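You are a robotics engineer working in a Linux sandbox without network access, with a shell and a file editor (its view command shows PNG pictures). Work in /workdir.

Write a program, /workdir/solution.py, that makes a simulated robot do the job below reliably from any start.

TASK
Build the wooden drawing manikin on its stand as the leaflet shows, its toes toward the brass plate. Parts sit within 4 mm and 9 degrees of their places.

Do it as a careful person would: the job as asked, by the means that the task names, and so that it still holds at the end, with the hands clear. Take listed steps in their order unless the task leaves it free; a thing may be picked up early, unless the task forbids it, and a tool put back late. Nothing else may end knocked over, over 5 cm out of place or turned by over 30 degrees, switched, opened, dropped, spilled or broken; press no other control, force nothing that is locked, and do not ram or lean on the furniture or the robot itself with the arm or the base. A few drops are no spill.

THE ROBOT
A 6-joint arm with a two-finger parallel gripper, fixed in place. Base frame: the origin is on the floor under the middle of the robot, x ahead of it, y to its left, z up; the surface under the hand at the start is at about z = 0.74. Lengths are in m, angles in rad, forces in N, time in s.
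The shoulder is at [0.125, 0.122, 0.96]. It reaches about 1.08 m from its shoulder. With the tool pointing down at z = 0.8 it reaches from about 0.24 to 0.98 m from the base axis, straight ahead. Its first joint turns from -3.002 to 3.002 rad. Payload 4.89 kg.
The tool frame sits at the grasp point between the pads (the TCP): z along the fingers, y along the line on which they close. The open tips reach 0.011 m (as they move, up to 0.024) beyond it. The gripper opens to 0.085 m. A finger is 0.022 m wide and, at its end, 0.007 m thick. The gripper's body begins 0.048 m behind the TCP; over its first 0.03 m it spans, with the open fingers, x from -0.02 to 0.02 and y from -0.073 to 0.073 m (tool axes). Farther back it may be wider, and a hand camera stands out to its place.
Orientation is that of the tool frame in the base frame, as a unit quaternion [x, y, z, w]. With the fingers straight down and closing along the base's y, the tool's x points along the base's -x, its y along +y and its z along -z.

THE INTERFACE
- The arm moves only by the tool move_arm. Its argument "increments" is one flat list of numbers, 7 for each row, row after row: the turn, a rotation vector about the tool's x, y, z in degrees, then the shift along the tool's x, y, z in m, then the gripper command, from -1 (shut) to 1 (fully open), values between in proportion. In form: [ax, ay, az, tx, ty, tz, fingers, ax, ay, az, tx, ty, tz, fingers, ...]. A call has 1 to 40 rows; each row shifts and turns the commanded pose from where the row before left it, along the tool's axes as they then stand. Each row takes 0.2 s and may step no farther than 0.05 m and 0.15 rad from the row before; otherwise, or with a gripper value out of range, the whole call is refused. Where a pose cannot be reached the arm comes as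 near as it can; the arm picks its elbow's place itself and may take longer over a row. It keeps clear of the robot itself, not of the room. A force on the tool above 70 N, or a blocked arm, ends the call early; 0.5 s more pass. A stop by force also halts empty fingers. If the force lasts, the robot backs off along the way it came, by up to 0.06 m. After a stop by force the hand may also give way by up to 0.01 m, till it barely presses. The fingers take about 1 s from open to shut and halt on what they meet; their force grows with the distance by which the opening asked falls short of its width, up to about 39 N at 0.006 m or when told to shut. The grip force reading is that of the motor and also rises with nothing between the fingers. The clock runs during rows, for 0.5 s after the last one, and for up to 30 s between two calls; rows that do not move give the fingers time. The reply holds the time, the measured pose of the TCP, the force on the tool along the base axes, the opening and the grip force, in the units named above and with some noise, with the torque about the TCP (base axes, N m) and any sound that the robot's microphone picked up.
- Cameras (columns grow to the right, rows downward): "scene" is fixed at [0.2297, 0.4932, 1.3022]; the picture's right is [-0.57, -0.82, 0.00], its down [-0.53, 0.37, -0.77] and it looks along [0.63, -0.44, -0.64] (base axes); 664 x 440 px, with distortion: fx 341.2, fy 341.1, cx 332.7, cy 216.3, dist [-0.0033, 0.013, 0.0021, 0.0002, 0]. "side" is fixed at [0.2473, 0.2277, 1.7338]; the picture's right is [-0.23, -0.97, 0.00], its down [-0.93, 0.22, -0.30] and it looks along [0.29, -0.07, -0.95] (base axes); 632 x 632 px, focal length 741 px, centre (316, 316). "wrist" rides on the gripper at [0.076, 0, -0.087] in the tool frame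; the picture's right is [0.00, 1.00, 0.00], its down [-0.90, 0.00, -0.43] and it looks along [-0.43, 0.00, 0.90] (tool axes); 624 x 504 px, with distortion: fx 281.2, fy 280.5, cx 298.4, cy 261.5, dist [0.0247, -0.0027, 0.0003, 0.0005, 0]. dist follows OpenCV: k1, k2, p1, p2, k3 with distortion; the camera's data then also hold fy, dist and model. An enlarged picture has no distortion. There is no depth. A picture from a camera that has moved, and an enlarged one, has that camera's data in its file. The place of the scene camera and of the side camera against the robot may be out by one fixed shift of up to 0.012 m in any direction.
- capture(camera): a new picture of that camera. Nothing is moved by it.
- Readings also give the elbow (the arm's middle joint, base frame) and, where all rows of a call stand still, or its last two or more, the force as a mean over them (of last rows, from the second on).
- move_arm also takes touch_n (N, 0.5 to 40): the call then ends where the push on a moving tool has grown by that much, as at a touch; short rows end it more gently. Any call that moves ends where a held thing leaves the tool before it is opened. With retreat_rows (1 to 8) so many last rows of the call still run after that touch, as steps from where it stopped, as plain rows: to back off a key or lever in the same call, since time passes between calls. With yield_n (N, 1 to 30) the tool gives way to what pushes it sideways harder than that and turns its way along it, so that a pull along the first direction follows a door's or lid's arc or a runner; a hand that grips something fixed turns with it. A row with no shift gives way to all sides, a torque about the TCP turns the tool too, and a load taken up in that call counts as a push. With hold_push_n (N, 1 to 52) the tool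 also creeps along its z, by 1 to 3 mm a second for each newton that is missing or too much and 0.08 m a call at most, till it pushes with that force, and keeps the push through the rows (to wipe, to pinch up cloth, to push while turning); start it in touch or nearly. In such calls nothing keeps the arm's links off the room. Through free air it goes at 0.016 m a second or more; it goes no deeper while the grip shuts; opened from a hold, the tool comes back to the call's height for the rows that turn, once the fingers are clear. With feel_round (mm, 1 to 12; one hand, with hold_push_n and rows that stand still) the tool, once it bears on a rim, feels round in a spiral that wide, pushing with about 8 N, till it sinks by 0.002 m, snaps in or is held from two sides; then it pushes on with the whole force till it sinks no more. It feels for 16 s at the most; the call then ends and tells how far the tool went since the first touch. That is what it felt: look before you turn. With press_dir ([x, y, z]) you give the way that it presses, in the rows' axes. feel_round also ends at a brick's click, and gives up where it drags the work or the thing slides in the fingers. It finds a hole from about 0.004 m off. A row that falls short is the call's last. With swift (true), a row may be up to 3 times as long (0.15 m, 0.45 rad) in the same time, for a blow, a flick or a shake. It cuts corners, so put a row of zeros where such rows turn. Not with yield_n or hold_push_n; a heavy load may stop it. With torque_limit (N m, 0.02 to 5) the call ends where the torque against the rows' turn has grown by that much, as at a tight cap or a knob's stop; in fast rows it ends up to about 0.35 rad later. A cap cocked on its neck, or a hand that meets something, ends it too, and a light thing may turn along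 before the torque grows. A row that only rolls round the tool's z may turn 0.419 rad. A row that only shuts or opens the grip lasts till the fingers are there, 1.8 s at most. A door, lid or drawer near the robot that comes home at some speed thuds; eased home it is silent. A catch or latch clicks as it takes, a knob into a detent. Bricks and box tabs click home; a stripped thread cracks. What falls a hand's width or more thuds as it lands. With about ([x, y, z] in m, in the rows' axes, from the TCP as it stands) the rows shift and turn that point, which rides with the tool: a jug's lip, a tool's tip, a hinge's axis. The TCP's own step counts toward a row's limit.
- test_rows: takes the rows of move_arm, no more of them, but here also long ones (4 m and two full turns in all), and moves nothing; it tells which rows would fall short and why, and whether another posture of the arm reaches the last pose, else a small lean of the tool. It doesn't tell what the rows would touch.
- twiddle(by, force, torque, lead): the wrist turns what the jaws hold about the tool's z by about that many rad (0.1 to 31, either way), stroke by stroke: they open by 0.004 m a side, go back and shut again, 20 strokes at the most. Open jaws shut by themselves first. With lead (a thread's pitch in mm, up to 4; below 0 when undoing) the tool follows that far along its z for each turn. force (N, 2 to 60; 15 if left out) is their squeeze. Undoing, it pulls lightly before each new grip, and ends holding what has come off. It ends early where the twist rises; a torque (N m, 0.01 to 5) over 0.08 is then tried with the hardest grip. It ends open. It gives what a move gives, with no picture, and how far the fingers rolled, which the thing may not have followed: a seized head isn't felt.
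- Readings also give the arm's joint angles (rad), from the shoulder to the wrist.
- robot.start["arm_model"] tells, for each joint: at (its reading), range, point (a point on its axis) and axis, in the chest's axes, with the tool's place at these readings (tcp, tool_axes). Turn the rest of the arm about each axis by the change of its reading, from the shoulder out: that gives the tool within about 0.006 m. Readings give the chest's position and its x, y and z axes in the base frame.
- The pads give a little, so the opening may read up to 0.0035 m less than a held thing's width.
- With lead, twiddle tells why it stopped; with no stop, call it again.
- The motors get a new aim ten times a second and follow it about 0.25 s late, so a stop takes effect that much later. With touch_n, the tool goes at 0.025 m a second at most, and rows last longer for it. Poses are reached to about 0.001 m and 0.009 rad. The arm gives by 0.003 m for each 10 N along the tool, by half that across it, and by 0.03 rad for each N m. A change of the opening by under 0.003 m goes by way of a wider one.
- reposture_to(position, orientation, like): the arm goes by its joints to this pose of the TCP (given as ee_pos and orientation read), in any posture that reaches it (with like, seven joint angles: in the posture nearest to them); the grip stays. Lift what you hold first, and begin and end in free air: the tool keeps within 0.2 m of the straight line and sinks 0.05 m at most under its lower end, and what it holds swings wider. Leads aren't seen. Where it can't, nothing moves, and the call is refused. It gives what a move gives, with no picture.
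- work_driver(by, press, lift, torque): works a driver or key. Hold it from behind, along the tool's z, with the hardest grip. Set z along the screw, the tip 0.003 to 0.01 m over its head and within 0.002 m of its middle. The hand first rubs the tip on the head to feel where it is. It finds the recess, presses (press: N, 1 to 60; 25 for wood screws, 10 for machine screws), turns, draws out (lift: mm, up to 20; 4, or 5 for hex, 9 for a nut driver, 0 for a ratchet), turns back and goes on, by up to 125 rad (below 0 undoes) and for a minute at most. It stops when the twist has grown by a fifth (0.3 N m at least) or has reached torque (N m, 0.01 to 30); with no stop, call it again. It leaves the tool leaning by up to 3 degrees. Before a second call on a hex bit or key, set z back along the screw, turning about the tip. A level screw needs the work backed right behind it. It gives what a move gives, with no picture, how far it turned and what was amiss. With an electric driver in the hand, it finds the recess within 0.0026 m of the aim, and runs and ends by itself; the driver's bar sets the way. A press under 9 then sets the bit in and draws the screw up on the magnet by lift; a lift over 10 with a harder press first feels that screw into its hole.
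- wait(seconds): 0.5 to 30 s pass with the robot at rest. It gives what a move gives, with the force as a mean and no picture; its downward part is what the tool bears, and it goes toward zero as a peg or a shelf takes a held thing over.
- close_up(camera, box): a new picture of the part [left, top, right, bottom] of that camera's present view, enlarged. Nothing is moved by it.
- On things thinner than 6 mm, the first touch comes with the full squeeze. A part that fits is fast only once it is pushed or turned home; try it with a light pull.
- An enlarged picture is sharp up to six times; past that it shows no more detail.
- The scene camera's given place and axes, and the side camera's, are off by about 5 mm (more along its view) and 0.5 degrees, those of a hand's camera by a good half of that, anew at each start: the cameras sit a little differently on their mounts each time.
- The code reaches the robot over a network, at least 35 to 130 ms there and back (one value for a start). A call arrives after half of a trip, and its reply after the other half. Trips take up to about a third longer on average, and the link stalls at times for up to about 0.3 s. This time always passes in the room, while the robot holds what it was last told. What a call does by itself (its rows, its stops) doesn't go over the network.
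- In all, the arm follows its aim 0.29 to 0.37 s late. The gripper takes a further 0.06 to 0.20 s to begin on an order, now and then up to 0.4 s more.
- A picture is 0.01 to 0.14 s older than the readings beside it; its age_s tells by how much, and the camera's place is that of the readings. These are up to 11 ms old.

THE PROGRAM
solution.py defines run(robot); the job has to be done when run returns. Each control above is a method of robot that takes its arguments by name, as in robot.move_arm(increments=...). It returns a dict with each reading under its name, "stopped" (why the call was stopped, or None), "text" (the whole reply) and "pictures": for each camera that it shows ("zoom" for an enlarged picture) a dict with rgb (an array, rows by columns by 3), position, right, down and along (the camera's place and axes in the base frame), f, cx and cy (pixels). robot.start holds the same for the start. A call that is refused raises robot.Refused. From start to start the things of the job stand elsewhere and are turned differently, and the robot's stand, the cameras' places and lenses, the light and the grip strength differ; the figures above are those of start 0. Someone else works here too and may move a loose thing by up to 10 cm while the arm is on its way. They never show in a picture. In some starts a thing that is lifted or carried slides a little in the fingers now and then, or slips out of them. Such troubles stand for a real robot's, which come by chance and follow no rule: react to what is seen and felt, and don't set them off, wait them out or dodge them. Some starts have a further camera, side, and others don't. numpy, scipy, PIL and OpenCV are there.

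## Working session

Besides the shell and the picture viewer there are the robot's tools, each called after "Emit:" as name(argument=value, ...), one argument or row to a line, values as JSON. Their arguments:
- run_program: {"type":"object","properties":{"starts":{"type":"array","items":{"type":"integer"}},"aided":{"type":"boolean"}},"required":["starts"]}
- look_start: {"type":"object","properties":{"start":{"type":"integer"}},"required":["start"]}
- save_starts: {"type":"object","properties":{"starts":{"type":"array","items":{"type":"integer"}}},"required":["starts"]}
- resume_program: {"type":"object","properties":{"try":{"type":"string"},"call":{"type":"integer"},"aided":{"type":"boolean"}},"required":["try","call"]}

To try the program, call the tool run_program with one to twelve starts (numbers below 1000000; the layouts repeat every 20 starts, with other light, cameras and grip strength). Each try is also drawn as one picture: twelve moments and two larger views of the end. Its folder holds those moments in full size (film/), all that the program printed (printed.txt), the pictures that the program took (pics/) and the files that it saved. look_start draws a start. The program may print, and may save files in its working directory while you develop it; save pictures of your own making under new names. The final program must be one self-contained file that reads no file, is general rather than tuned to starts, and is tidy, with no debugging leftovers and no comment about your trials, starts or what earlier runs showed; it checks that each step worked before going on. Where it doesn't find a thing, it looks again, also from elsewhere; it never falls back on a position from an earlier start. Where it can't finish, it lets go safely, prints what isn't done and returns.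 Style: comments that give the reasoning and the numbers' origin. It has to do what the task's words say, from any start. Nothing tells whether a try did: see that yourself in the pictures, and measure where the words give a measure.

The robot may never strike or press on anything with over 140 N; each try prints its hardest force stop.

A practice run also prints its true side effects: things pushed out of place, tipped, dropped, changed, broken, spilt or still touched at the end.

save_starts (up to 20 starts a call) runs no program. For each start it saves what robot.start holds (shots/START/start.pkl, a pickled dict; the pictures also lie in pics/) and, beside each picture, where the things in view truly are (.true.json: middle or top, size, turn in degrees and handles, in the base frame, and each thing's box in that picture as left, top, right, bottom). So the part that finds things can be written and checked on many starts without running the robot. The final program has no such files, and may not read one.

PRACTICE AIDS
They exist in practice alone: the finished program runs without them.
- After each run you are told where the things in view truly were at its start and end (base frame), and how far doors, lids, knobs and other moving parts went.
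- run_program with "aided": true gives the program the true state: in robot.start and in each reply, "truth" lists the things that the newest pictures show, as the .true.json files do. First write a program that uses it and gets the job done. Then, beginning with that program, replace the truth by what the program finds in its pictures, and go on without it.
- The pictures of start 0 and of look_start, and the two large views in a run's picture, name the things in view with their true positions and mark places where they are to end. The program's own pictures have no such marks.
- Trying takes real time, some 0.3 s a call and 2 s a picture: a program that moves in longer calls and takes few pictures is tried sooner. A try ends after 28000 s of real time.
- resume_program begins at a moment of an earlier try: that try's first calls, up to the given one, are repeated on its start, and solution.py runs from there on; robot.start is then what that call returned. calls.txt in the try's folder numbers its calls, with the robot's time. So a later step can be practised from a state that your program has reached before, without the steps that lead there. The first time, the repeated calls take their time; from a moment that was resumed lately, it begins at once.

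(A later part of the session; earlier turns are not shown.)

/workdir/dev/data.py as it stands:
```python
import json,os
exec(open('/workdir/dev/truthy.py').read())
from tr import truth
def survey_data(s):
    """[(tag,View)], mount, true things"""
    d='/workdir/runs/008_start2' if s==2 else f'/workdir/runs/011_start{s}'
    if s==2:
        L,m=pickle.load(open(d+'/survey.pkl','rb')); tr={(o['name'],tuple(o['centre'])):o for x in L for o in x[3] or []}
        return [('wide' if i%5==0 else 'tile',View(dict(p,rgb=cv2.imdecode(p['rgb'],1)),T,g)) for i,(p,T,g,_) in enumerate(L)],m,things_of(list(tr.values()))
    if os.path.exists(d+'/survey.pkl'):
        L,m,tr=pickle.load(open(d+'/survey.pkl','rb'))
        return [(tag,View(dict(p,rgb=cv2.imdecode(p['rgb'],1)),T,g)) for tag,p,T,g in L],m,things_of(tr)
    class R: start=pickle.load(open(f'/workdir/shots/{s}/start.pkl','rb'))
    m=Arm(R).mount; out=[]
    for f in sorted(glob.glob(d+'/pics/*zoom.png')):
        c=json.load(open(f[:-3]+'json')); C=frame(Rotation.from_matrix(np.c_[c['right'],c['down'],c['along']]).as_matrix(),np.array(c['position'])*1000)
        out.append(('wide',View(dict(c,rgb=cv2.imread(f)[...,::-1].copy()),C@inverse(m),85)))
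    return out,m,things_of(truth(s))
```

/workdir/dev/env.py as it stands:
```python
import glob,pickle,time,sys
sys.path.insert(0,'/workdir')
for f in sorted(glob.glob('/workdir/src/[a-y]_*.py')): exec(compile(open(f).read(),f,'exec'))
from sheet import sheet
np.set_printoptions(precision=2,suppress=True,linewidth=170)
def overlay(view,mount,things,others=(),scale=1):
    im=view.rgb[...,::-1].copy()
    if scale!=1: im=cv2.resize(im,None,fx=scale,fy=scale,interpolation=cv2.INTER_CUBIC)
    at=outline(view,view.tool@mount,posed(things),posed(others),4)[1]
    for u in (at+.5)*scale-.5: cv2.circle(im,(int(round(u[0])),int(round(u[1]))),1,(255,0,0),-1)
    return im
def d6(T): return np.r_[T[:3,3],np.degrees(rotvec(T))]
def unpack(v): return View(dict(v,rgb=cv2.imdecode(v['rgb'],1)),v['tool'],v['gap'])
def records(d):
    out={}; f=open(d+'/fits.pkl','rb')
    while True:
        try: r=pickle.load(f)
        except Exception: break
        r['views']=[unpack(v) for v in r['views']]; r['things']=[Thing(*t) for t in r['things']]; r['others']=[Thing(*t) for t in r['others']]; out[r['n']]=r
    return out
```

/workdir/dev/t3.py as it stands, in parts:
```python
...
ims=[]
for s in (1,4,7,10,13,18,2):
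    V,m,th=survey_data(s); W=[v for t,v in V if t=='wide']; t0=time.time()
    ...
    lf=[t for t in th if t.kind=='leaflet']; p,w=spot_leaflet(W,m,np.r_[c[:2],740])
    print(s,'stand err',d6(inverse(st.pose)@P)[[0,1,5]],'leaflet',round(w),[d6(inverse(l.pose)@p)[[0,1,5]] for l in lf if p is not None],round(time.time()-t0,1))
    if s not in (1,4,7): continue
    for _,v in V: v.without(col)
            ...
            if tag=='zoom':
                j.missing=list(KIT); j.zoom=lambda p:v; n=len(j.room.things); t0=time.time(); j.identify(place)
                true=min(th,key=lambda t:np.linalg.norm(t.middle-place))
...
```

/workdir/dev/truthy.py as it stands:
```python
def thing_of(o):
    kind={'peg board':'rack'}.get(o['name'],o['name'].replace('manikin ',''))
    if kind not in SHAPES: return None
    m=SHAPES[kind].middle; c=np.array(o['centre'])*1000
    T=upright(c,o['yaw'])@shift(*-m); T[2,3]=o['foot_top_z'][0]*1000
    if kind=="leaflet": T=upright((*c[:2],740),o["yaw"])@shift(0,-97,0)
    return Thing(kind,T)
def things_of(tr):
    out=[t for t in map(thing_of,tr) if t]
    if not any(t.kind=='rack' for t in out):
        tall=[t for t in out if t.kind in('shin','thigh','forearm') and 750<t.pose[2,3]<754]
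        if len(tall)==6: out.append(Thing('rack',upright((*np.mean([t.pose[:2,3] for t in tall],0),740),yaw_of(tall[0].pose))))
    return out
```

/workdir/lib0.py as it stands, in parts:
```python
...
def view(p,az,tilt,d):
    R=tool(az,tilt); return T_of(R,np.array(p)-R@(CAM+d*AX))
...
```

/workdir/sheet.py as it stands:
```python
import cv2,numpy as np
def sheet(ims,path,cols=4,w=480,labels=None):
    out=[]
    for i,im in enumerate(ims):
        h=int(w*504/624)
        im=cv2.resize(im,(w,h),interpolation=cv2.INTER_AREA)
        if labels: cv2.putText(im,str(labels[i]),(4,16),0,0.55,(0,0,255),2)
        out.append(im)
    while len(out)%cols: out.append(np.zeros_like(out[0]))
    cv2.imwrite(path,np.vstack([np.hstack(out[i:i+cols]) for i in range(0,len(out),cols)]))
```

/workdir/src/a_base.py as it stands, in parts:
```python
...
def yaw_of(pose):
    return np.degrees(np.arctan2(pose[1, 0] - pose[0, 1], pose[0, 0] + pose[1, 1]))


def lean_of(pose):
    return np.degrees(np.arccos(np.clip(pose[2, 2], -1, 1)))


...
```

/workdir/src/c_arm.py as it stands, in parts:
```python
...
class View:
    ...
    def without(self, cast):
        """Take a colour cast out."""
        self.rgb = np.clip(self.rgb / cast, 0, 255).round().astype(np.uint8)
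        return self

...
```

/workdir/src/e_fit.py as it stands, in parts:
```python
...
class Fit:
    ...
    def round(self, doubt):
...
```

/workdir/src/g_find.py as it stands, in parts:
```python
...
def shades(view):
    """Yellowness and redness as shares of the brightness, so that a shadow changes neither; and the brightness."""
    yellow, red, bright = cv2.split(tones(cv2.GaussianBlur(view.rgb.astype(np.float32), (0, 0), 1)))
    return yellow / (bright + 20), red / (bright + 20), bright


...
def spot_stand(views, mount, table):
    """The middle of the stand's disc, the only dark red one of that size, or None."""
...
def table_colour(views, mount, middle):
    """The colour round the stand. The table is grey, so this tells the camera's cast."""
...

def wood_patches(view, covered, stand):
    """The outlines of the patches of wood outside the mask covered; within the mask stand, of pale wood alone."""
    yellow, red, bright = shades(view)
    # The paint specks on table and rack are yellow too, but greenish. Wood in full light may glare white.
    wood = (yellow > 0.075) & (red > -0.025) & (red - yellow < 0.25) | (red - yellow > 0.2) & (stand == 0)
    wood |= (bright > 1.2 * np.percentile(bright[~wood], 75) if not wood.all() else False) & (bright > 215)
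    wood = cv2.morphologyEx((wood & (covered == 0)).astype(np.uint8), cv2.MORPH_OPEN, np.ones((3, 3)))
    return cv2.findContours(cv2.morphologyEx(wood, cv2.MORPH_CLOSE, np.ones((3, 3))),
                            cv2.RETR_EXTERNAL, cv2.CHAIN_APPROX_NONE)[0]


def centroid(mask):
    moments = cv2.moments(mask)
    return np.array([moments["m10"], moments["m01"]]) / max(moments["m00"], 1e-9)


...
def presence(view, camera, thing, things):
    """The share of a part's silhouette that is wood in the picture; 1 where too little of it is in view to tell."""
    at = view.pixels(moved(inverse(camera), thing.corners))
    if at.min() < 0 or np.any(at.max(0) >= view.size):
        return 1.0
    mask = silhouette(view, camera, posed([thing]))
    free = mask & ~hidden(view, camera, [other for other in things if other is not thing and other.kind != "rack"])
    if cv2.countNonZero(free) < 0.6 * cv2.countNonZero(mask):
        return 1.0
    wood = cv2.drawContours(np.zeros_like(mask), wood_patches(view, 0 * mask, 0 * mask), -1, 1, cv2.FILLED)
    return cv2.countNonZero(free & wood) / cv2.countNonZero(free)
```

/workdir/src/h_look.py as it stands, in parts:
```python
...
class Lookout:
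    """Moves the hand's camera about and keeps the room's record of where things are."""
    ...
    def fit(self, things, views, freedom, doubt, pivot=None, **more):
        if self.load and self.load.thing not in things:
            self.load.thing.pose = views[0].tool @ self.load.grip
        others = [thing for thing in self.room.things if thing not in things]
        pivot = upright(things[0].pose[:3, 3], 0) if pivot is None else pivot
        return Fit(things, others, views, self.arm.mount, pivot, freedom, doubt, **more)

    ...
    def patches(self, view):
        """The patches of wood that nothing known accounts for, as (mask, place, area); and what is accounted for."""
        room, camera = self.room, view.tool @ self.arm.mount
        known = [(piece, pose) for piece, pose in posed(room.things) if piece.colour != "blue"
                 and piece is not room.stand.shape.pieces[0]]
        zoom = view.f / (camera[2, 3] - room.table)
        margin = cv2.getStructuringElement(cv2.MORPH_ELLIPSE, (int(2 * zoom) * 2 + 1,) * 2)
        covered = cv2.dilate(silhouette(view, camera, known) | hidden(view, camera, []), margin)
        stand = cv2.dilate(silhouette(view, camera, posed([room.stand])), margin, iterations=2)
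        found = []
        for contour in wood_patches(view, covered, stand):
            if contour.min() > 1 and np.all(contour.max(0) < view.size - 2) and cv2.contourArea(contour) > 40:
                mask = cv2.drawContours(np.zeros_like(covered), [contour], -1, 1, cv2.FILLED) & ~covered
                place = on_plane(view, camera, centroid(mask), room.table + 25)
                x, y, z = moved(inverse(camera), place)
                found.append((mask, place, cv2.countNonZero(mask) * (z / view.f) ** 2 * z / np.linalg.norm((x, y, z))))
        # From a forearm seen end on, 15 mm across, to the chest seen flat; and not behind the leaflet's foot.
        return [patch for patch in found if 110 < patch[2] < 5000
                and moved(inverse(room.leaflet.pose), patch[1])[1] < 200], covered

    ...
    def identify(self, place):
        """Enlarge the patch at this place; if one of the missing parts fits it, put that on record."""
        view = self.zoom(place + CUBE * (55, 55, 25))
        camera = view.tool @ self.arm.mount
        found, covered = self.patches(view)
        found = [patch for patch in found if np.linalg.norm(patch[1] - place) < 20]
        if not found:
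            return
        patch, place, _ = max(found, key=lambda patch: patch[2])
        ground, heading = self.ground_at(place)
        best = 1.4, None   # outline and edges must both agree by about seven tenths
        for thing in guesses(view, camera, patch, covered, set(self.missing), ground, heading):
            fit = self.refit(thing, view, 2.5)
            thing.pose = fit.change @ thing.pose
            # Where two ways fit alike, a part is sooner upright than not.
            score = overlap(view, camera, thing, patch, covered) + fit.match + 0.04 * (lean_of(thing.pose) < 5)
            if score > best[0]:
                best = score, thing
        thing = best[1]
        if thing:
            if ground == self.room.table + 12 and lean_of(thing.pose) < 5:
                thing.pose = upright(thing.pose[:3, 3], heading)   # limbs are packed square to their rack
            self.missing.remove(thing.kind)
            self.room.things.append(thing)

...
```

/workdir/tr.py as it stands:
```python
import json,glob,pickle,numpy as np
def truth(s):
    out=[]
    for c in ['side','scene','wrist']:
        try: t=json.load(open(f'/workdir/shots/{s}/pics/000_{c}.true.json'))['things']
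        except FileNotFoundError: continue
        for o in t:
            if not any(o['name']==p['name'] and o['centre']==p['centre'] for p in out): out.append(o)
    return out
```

View /workdir/pics/a.png

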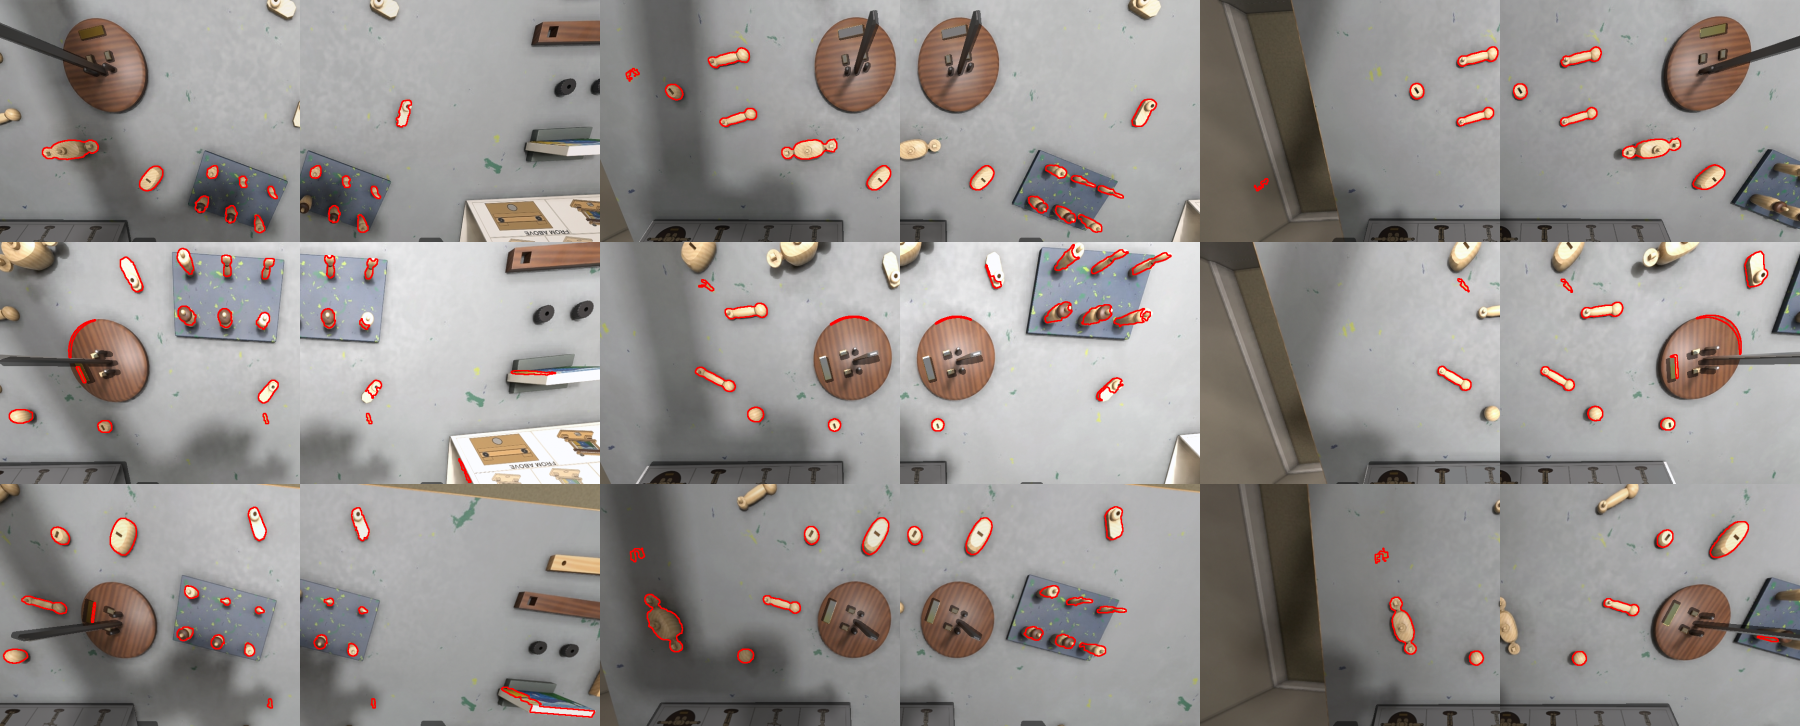

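```bash
cd /workdir; cat > dev/sub.py <<'E'
def sub(path,a,b,n=1):
    s=open(path).read(); assert a in s,(path,a); open(path,'w').write(s.replace(a,b,n))
def between(path,a,b,new):
    s=open(path).read(); i=s.index(a); k=s.index(b,i) if b else len(s); open(path,'w').write(s[:i]+new+s[k:])
E
python3 - <<'E'
exec(open('dev/sub.py').read())
between('src/g_find.py','def wood_patches','def centroid','''def wood_mask(view, zoom, stand=0):
    """Where wood shows, at zoom pixels to the mm; within the mask stand, which is dark wood itself, only pale wood."""
    yellow, red, bright = shades(view)
    dark = red - yellow > 0.2
    # The paint specks on table and rack are yellow too, but greenish.
    pale = (yellow > 0.075) & (red > -0.02) & ~dark
    # A flat top in full light glares white: it is brighter than all that is more than 35 mm wide round it.
    glare = (cv2.morphologyEx(bright, cv2.MORPH_TOPHAT, np.ones((int(35 * zoom),) * 2)) > 14) & (bright > 225)
    wood = (pale | glare | dark & (stand == 0)).astype(np.uint8)
    return cv2.morphologyEx(cv2.morphologyEx(wood, cv2.MORPH_OPEN, np.ones((3, 3))), cv2.MORPH_CLOSE, np.ones((3, 3)))


''')
sub('src/g_find.py','''    wood = cv2.drawContours(np.zeros_like(mask), wood_patches(view, 0 * mask, 0 * mask), -1, 1, cv2.FILLED)
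''','''    wood = wood_mask(view, view.f / np.linalg.norm(thing.middle - camera[:3, 3]))
''')
sub('src/h_look.py','''        for contour in wood_patches(view, covered, stand):''','''        wood = wood_mask(view, zoom, stand) & ~covered
        for contour in cv2.findContours(wood, cv2.RETR_EXTERNAL, cv2.CHAIN_APPROX_NONE)[0]:''')
sub('src/h_look.py','0.04 * (lean_of','0.12 * (lean_of')
sub('src/h_look.py','''            if score > best[0]:''','''            #DBG print('        ',thing.kind,round(lean_of(thing.pose)),round(yaw_of(thing.pose)),round(overlap(view, camera, thing, patch, covered),2),round(fit.match,2))
            if score > best[0]:''')
s=open('dev/t3.py').read()
s=s.replace("for s in (1,4,7,10,13,18,2):","for s in (1,4,7):").replace("ims=[]","""ims=[]; SC=[]
_ov=overlap; _rf=Lookout.refit
def rf(self,t,v,d):
    f=_rf(self,t,v,d); SC.append([t,f.match,None]); return f
Lookout.refit=rf
def overlap(v,c,t,p,cov):
    o=_ov(v,c,t,p,cov)
    if SC and SC[-1][0] is t: SC[-1][2]=o
    return o""").replace("j.identify(place)","SC.clear(); j.identify(place); B={}\n                for t,mt,o in sorted(SC,key=lambda x:-x[1]-x[2]): B.setdefault((t.kind,round(lean_of(t.pose)/45)*45),(round(o,2),round(float(mt),2)))").replace("round(time.time()-t0,1))\n                else","list(B.items())[:3])\n                else")
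open('dev/t4.py','w').write(s)
E
sed -i '/#DBG/d' src/h_look.py; python3 dev/t4.py
```

```text
1 stand err [ 1.91 -3.29 -4.  ] leaflet 136 [array([-123.46,   -1.87,    4.28])] 2.1
    foot -> foot [-2.6  0.  -0. ] 0 0 [(('foot', 0), (0.93, 0.94)), (('foot', 180), (0.9, 0.81)), (('foot', 135), (0.91, 0.62))]
    shin -> shin [-1.8  0.3 -0. ] 0 0 [(('shin', 0), (0.89, 0.94)), (('forearm', 0), (0.8, 0.56))]
    thigh -> thigh [-1.4 -0.1 -0. ] 0 0 [(('thigh', 0), (0.87, 0.89)), (('shin', 0), (0.77, 0.35))]
    thigh -> thigh [-2.1  0.6 -0. ] 0 0 [(('thigh', 0), (0.89, 0.95)), (('shin', 0), (0.79, 0.35))]
    forearm -> forearm [-1.6  0.1 -0. ] 0 0 [(('forearm', 0), (0.81, 0.9))]
    forearm -> forearm [-1.4 -0.1 -0. ] 0 0 [(('forearm', 0), (0.86, 0.92))]
    shin -> shin [-2.1  0.6 -0. ] 0 0 [(('shin', 0), (0.9, 0.84)), (('waist ball', 90), (0.87, 0.7))]
    pelvis -> pelvis [-2.1  0.8 -0. ] 0 0 [(('pelvis', 0), (0.93, 0.91)), (('pelvis', 180), (0.92, 0.69)), (('pelvis', 90), (0.9, 0.48))]
    chest -> chest [-1.4  0.9 -0. ] 0 0 [(('chest', 0), (0.96, 0.99))]
    waist ball -> waist ball [-1.  0.  0.] -179 0 [(('waist ball', 0), (0.94, 1.0)), (('waist ball', 45), (0.94, 0.8)), (('waist ball', 90), (0.87, 0.67))]
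    upper arm -> upper arm [-1.6  0.1  0. ] 0 0 [(('upper arm', 0), (0.95, 0.93)), (('upper arm', 90), (0.85, 0.47))]
    upper arm -> upper arm [-1.  -0.4  0. ] 0 0 [(('upper arm', 0), (0.94, 0.97)), (('upper arm', 90), (0.84, 0.58)), (('forearm', 90), (0.78, 0.39))]
4 stand err [-5.21  0.03  0.  ] leaflet 380 [array([ -3.85, -25.89,   0.45])] 2.1
    foot -> foot [-3.7  0.9 -1.8] 139 160 [(('foot', 180), (0.95, 0.98)), (('foot', 0), (0.95, 0.83))]
    shin -> shin [-5.8 -0.6  0. ] 0 0 [(('shin', 0), (0.9, 0.81)), (('waist ball', 90), (0.88, 0.72))]
    thigh -> thigh [-5.9 -2.5  0. ] 0 0 [(('thigh', 0), (0.93, 0.95)), (('waist ball', 0), (0.87, 0.48))]
    thigh -> thigh [-6.  -3.5  0. ] 0 0 [(('thigh', 0), (0.9, 0.86)), (('head', 0), (0.81, 0.68)), (('shin', 0), (0.67, 0.45))]
    forearm -> forearm [-8.1 -1.1  0. ] 0 0 [(('forearm', 0), (0.83, 0.95))]
    forearm -> forearm [-8.1 -2.   0. ] 0 0 [(('forearm', 0), (0.88, 0.9))]
    foot NONE 379
    foot -> foot [-8.4 -0.3  0. ] 1 0 [(('foot', 0), (0.97, 0.88)), (('foot', 180), (0.95, 0.8)), (('foot', 135), (0.92, 0.62))]
    waist ball -> waist ball [-1.4 -0.6  0. ] 2 0 [(('waist ball', 0), (0.98, 1.0)), (('waist ball', 90), (0.97, 0.77)), (('waist ball', 45), (0.97, 0.77))]
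    head -> head [-2.9  1.9  0. ] 67 0 [(('head', 0), (0.97, 1.0))]
    upper arm -> upper arm [-3.6 -0.1 -0. ] 0 0 [(('upper arm', 0), (0.95, 0.82)), (('upper arm', 90), (0.84, 0.6)), (('shin', 90), (0.72, 0.33))]
    upper arm -> upper arm [-7.4  1.1  0. ] 1 0 [(('upper arm', 0), (0.96, 0.86))]
7 stand err [-1.43  1.77 -2.  ] leaflet 338 [array([-34.11,   6.31,  -1.9 ])] 2.9
    foot -> foot [ 0.9 -0.4 -0. ] 0 0 [(('foot', 0), (0.93, 0.9)), (('foot', 180), (0.91, 0.69)), (('foot', 90), (0.82, 0.55))]
    foot -> foot [ 3.9 -0.9 -0. ] 0 0 [(('foot', 0), (0.91, 0.89)), (('foot', 180), (0.93, 0.69)), (('foot', 90), (0.86, 0.49))]
    shin -> shin [ 2.2 -0.8 -0. ] 0 0 [(('shin', 0), (0.85, 0.85)), (('waist ball', 90), (0.75, 0.83))]
    thigh -> waist ball [  4.   -5.9 -22.1] 32 66 [(('waist ball', 45), (0.88, 0.8)), (('waist ball', 90), (0.88, 0.69)), (('waist ball', 0), (0.88, 0.67))]
    thigh -> thigh [ 2.1  0.3 -0. ] 0 0 [(('thigh', 0), (0.85, 0.94)), (('shin', 0), (0.83, 0.51))]
    forearm -> forearm [ 2.6 -1.6 -0. ] 0 0 [(('forearm', 0), (0.76, 0.87))]
    forearm -> forearm [ 2.5 -0.6 -0. ] 0 0 [(('forearm', 0), (0.8, 0.96))]
    shin -> shin [ 3.5 -0.4 -0. ] 0 0 [(('shin', 0), (0.86, 0.82)), (('waist ball', 90), (0.82, 0.57))]
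    pelvis -> pelvis [ 3.8 -1.6 -0. ] -180 0 [(('pelvis', 0), (0.93, 0.96)), (('pelvis', 180), (0.89, 0.95)), (('pelvis', 90), (0.89, 0.42))]
    waist ball -> waist ball [ 3.9 -1.3 -0. ] 179 0 [(('waist ball', 0), (0.93, 0.99)), (('waist ball', 90), (0.92, 0.8)), (('waist ball', 45), (0.92, 0.79))]
    upper arm -> upper arm [ 3.7  0.1 -0. ] 0 0 [(('upper arm', 0), (0.95, 0.89)), (('upper arm', 90), (0.85, 0.56)), (('forearm', 90), (0.8, 0.36))]
    chest -> chest [ 2.6  1.1 -0. ] 0 0 [(('chest', 0), (0.95, 0.82))]
    head -> head [ 1.7 -0.3 -0. ] 36 0 [(('head', 0), (0.91, 1.0)), (('waist ball', 0), (0.82, 0.44))]
```

```bash
cd /workdir; cat > dev/t5.py <<'E'
exec(open('/workdir/dev/env.py').read()); exec(open('/workdir/dev/data.py').read())
ims=[]
for s,i in ((7,10),(4,9),(4,8)):
    V,m,th=survey_data(s); W=[v for t,v in V if t=='wide']; c=spot_stand(W,m,740); col=table_colour(W,m,np.r_[c[:2],740])
    v=V[i][1].without(col); z=v.f/470; w=wood_mask(v,z); im=v.rgb[...,::-1].copy()
    cv2.drawContours(im,cv2.findContours(w,cv2.RETR_LIST,1)[0],-1,(0,0,255),1); ims.append(im)
sheet(ims,'/workdir/pics/a.png',3,600)
E
python3 dev/t5.py
```

```text
(no output)
```

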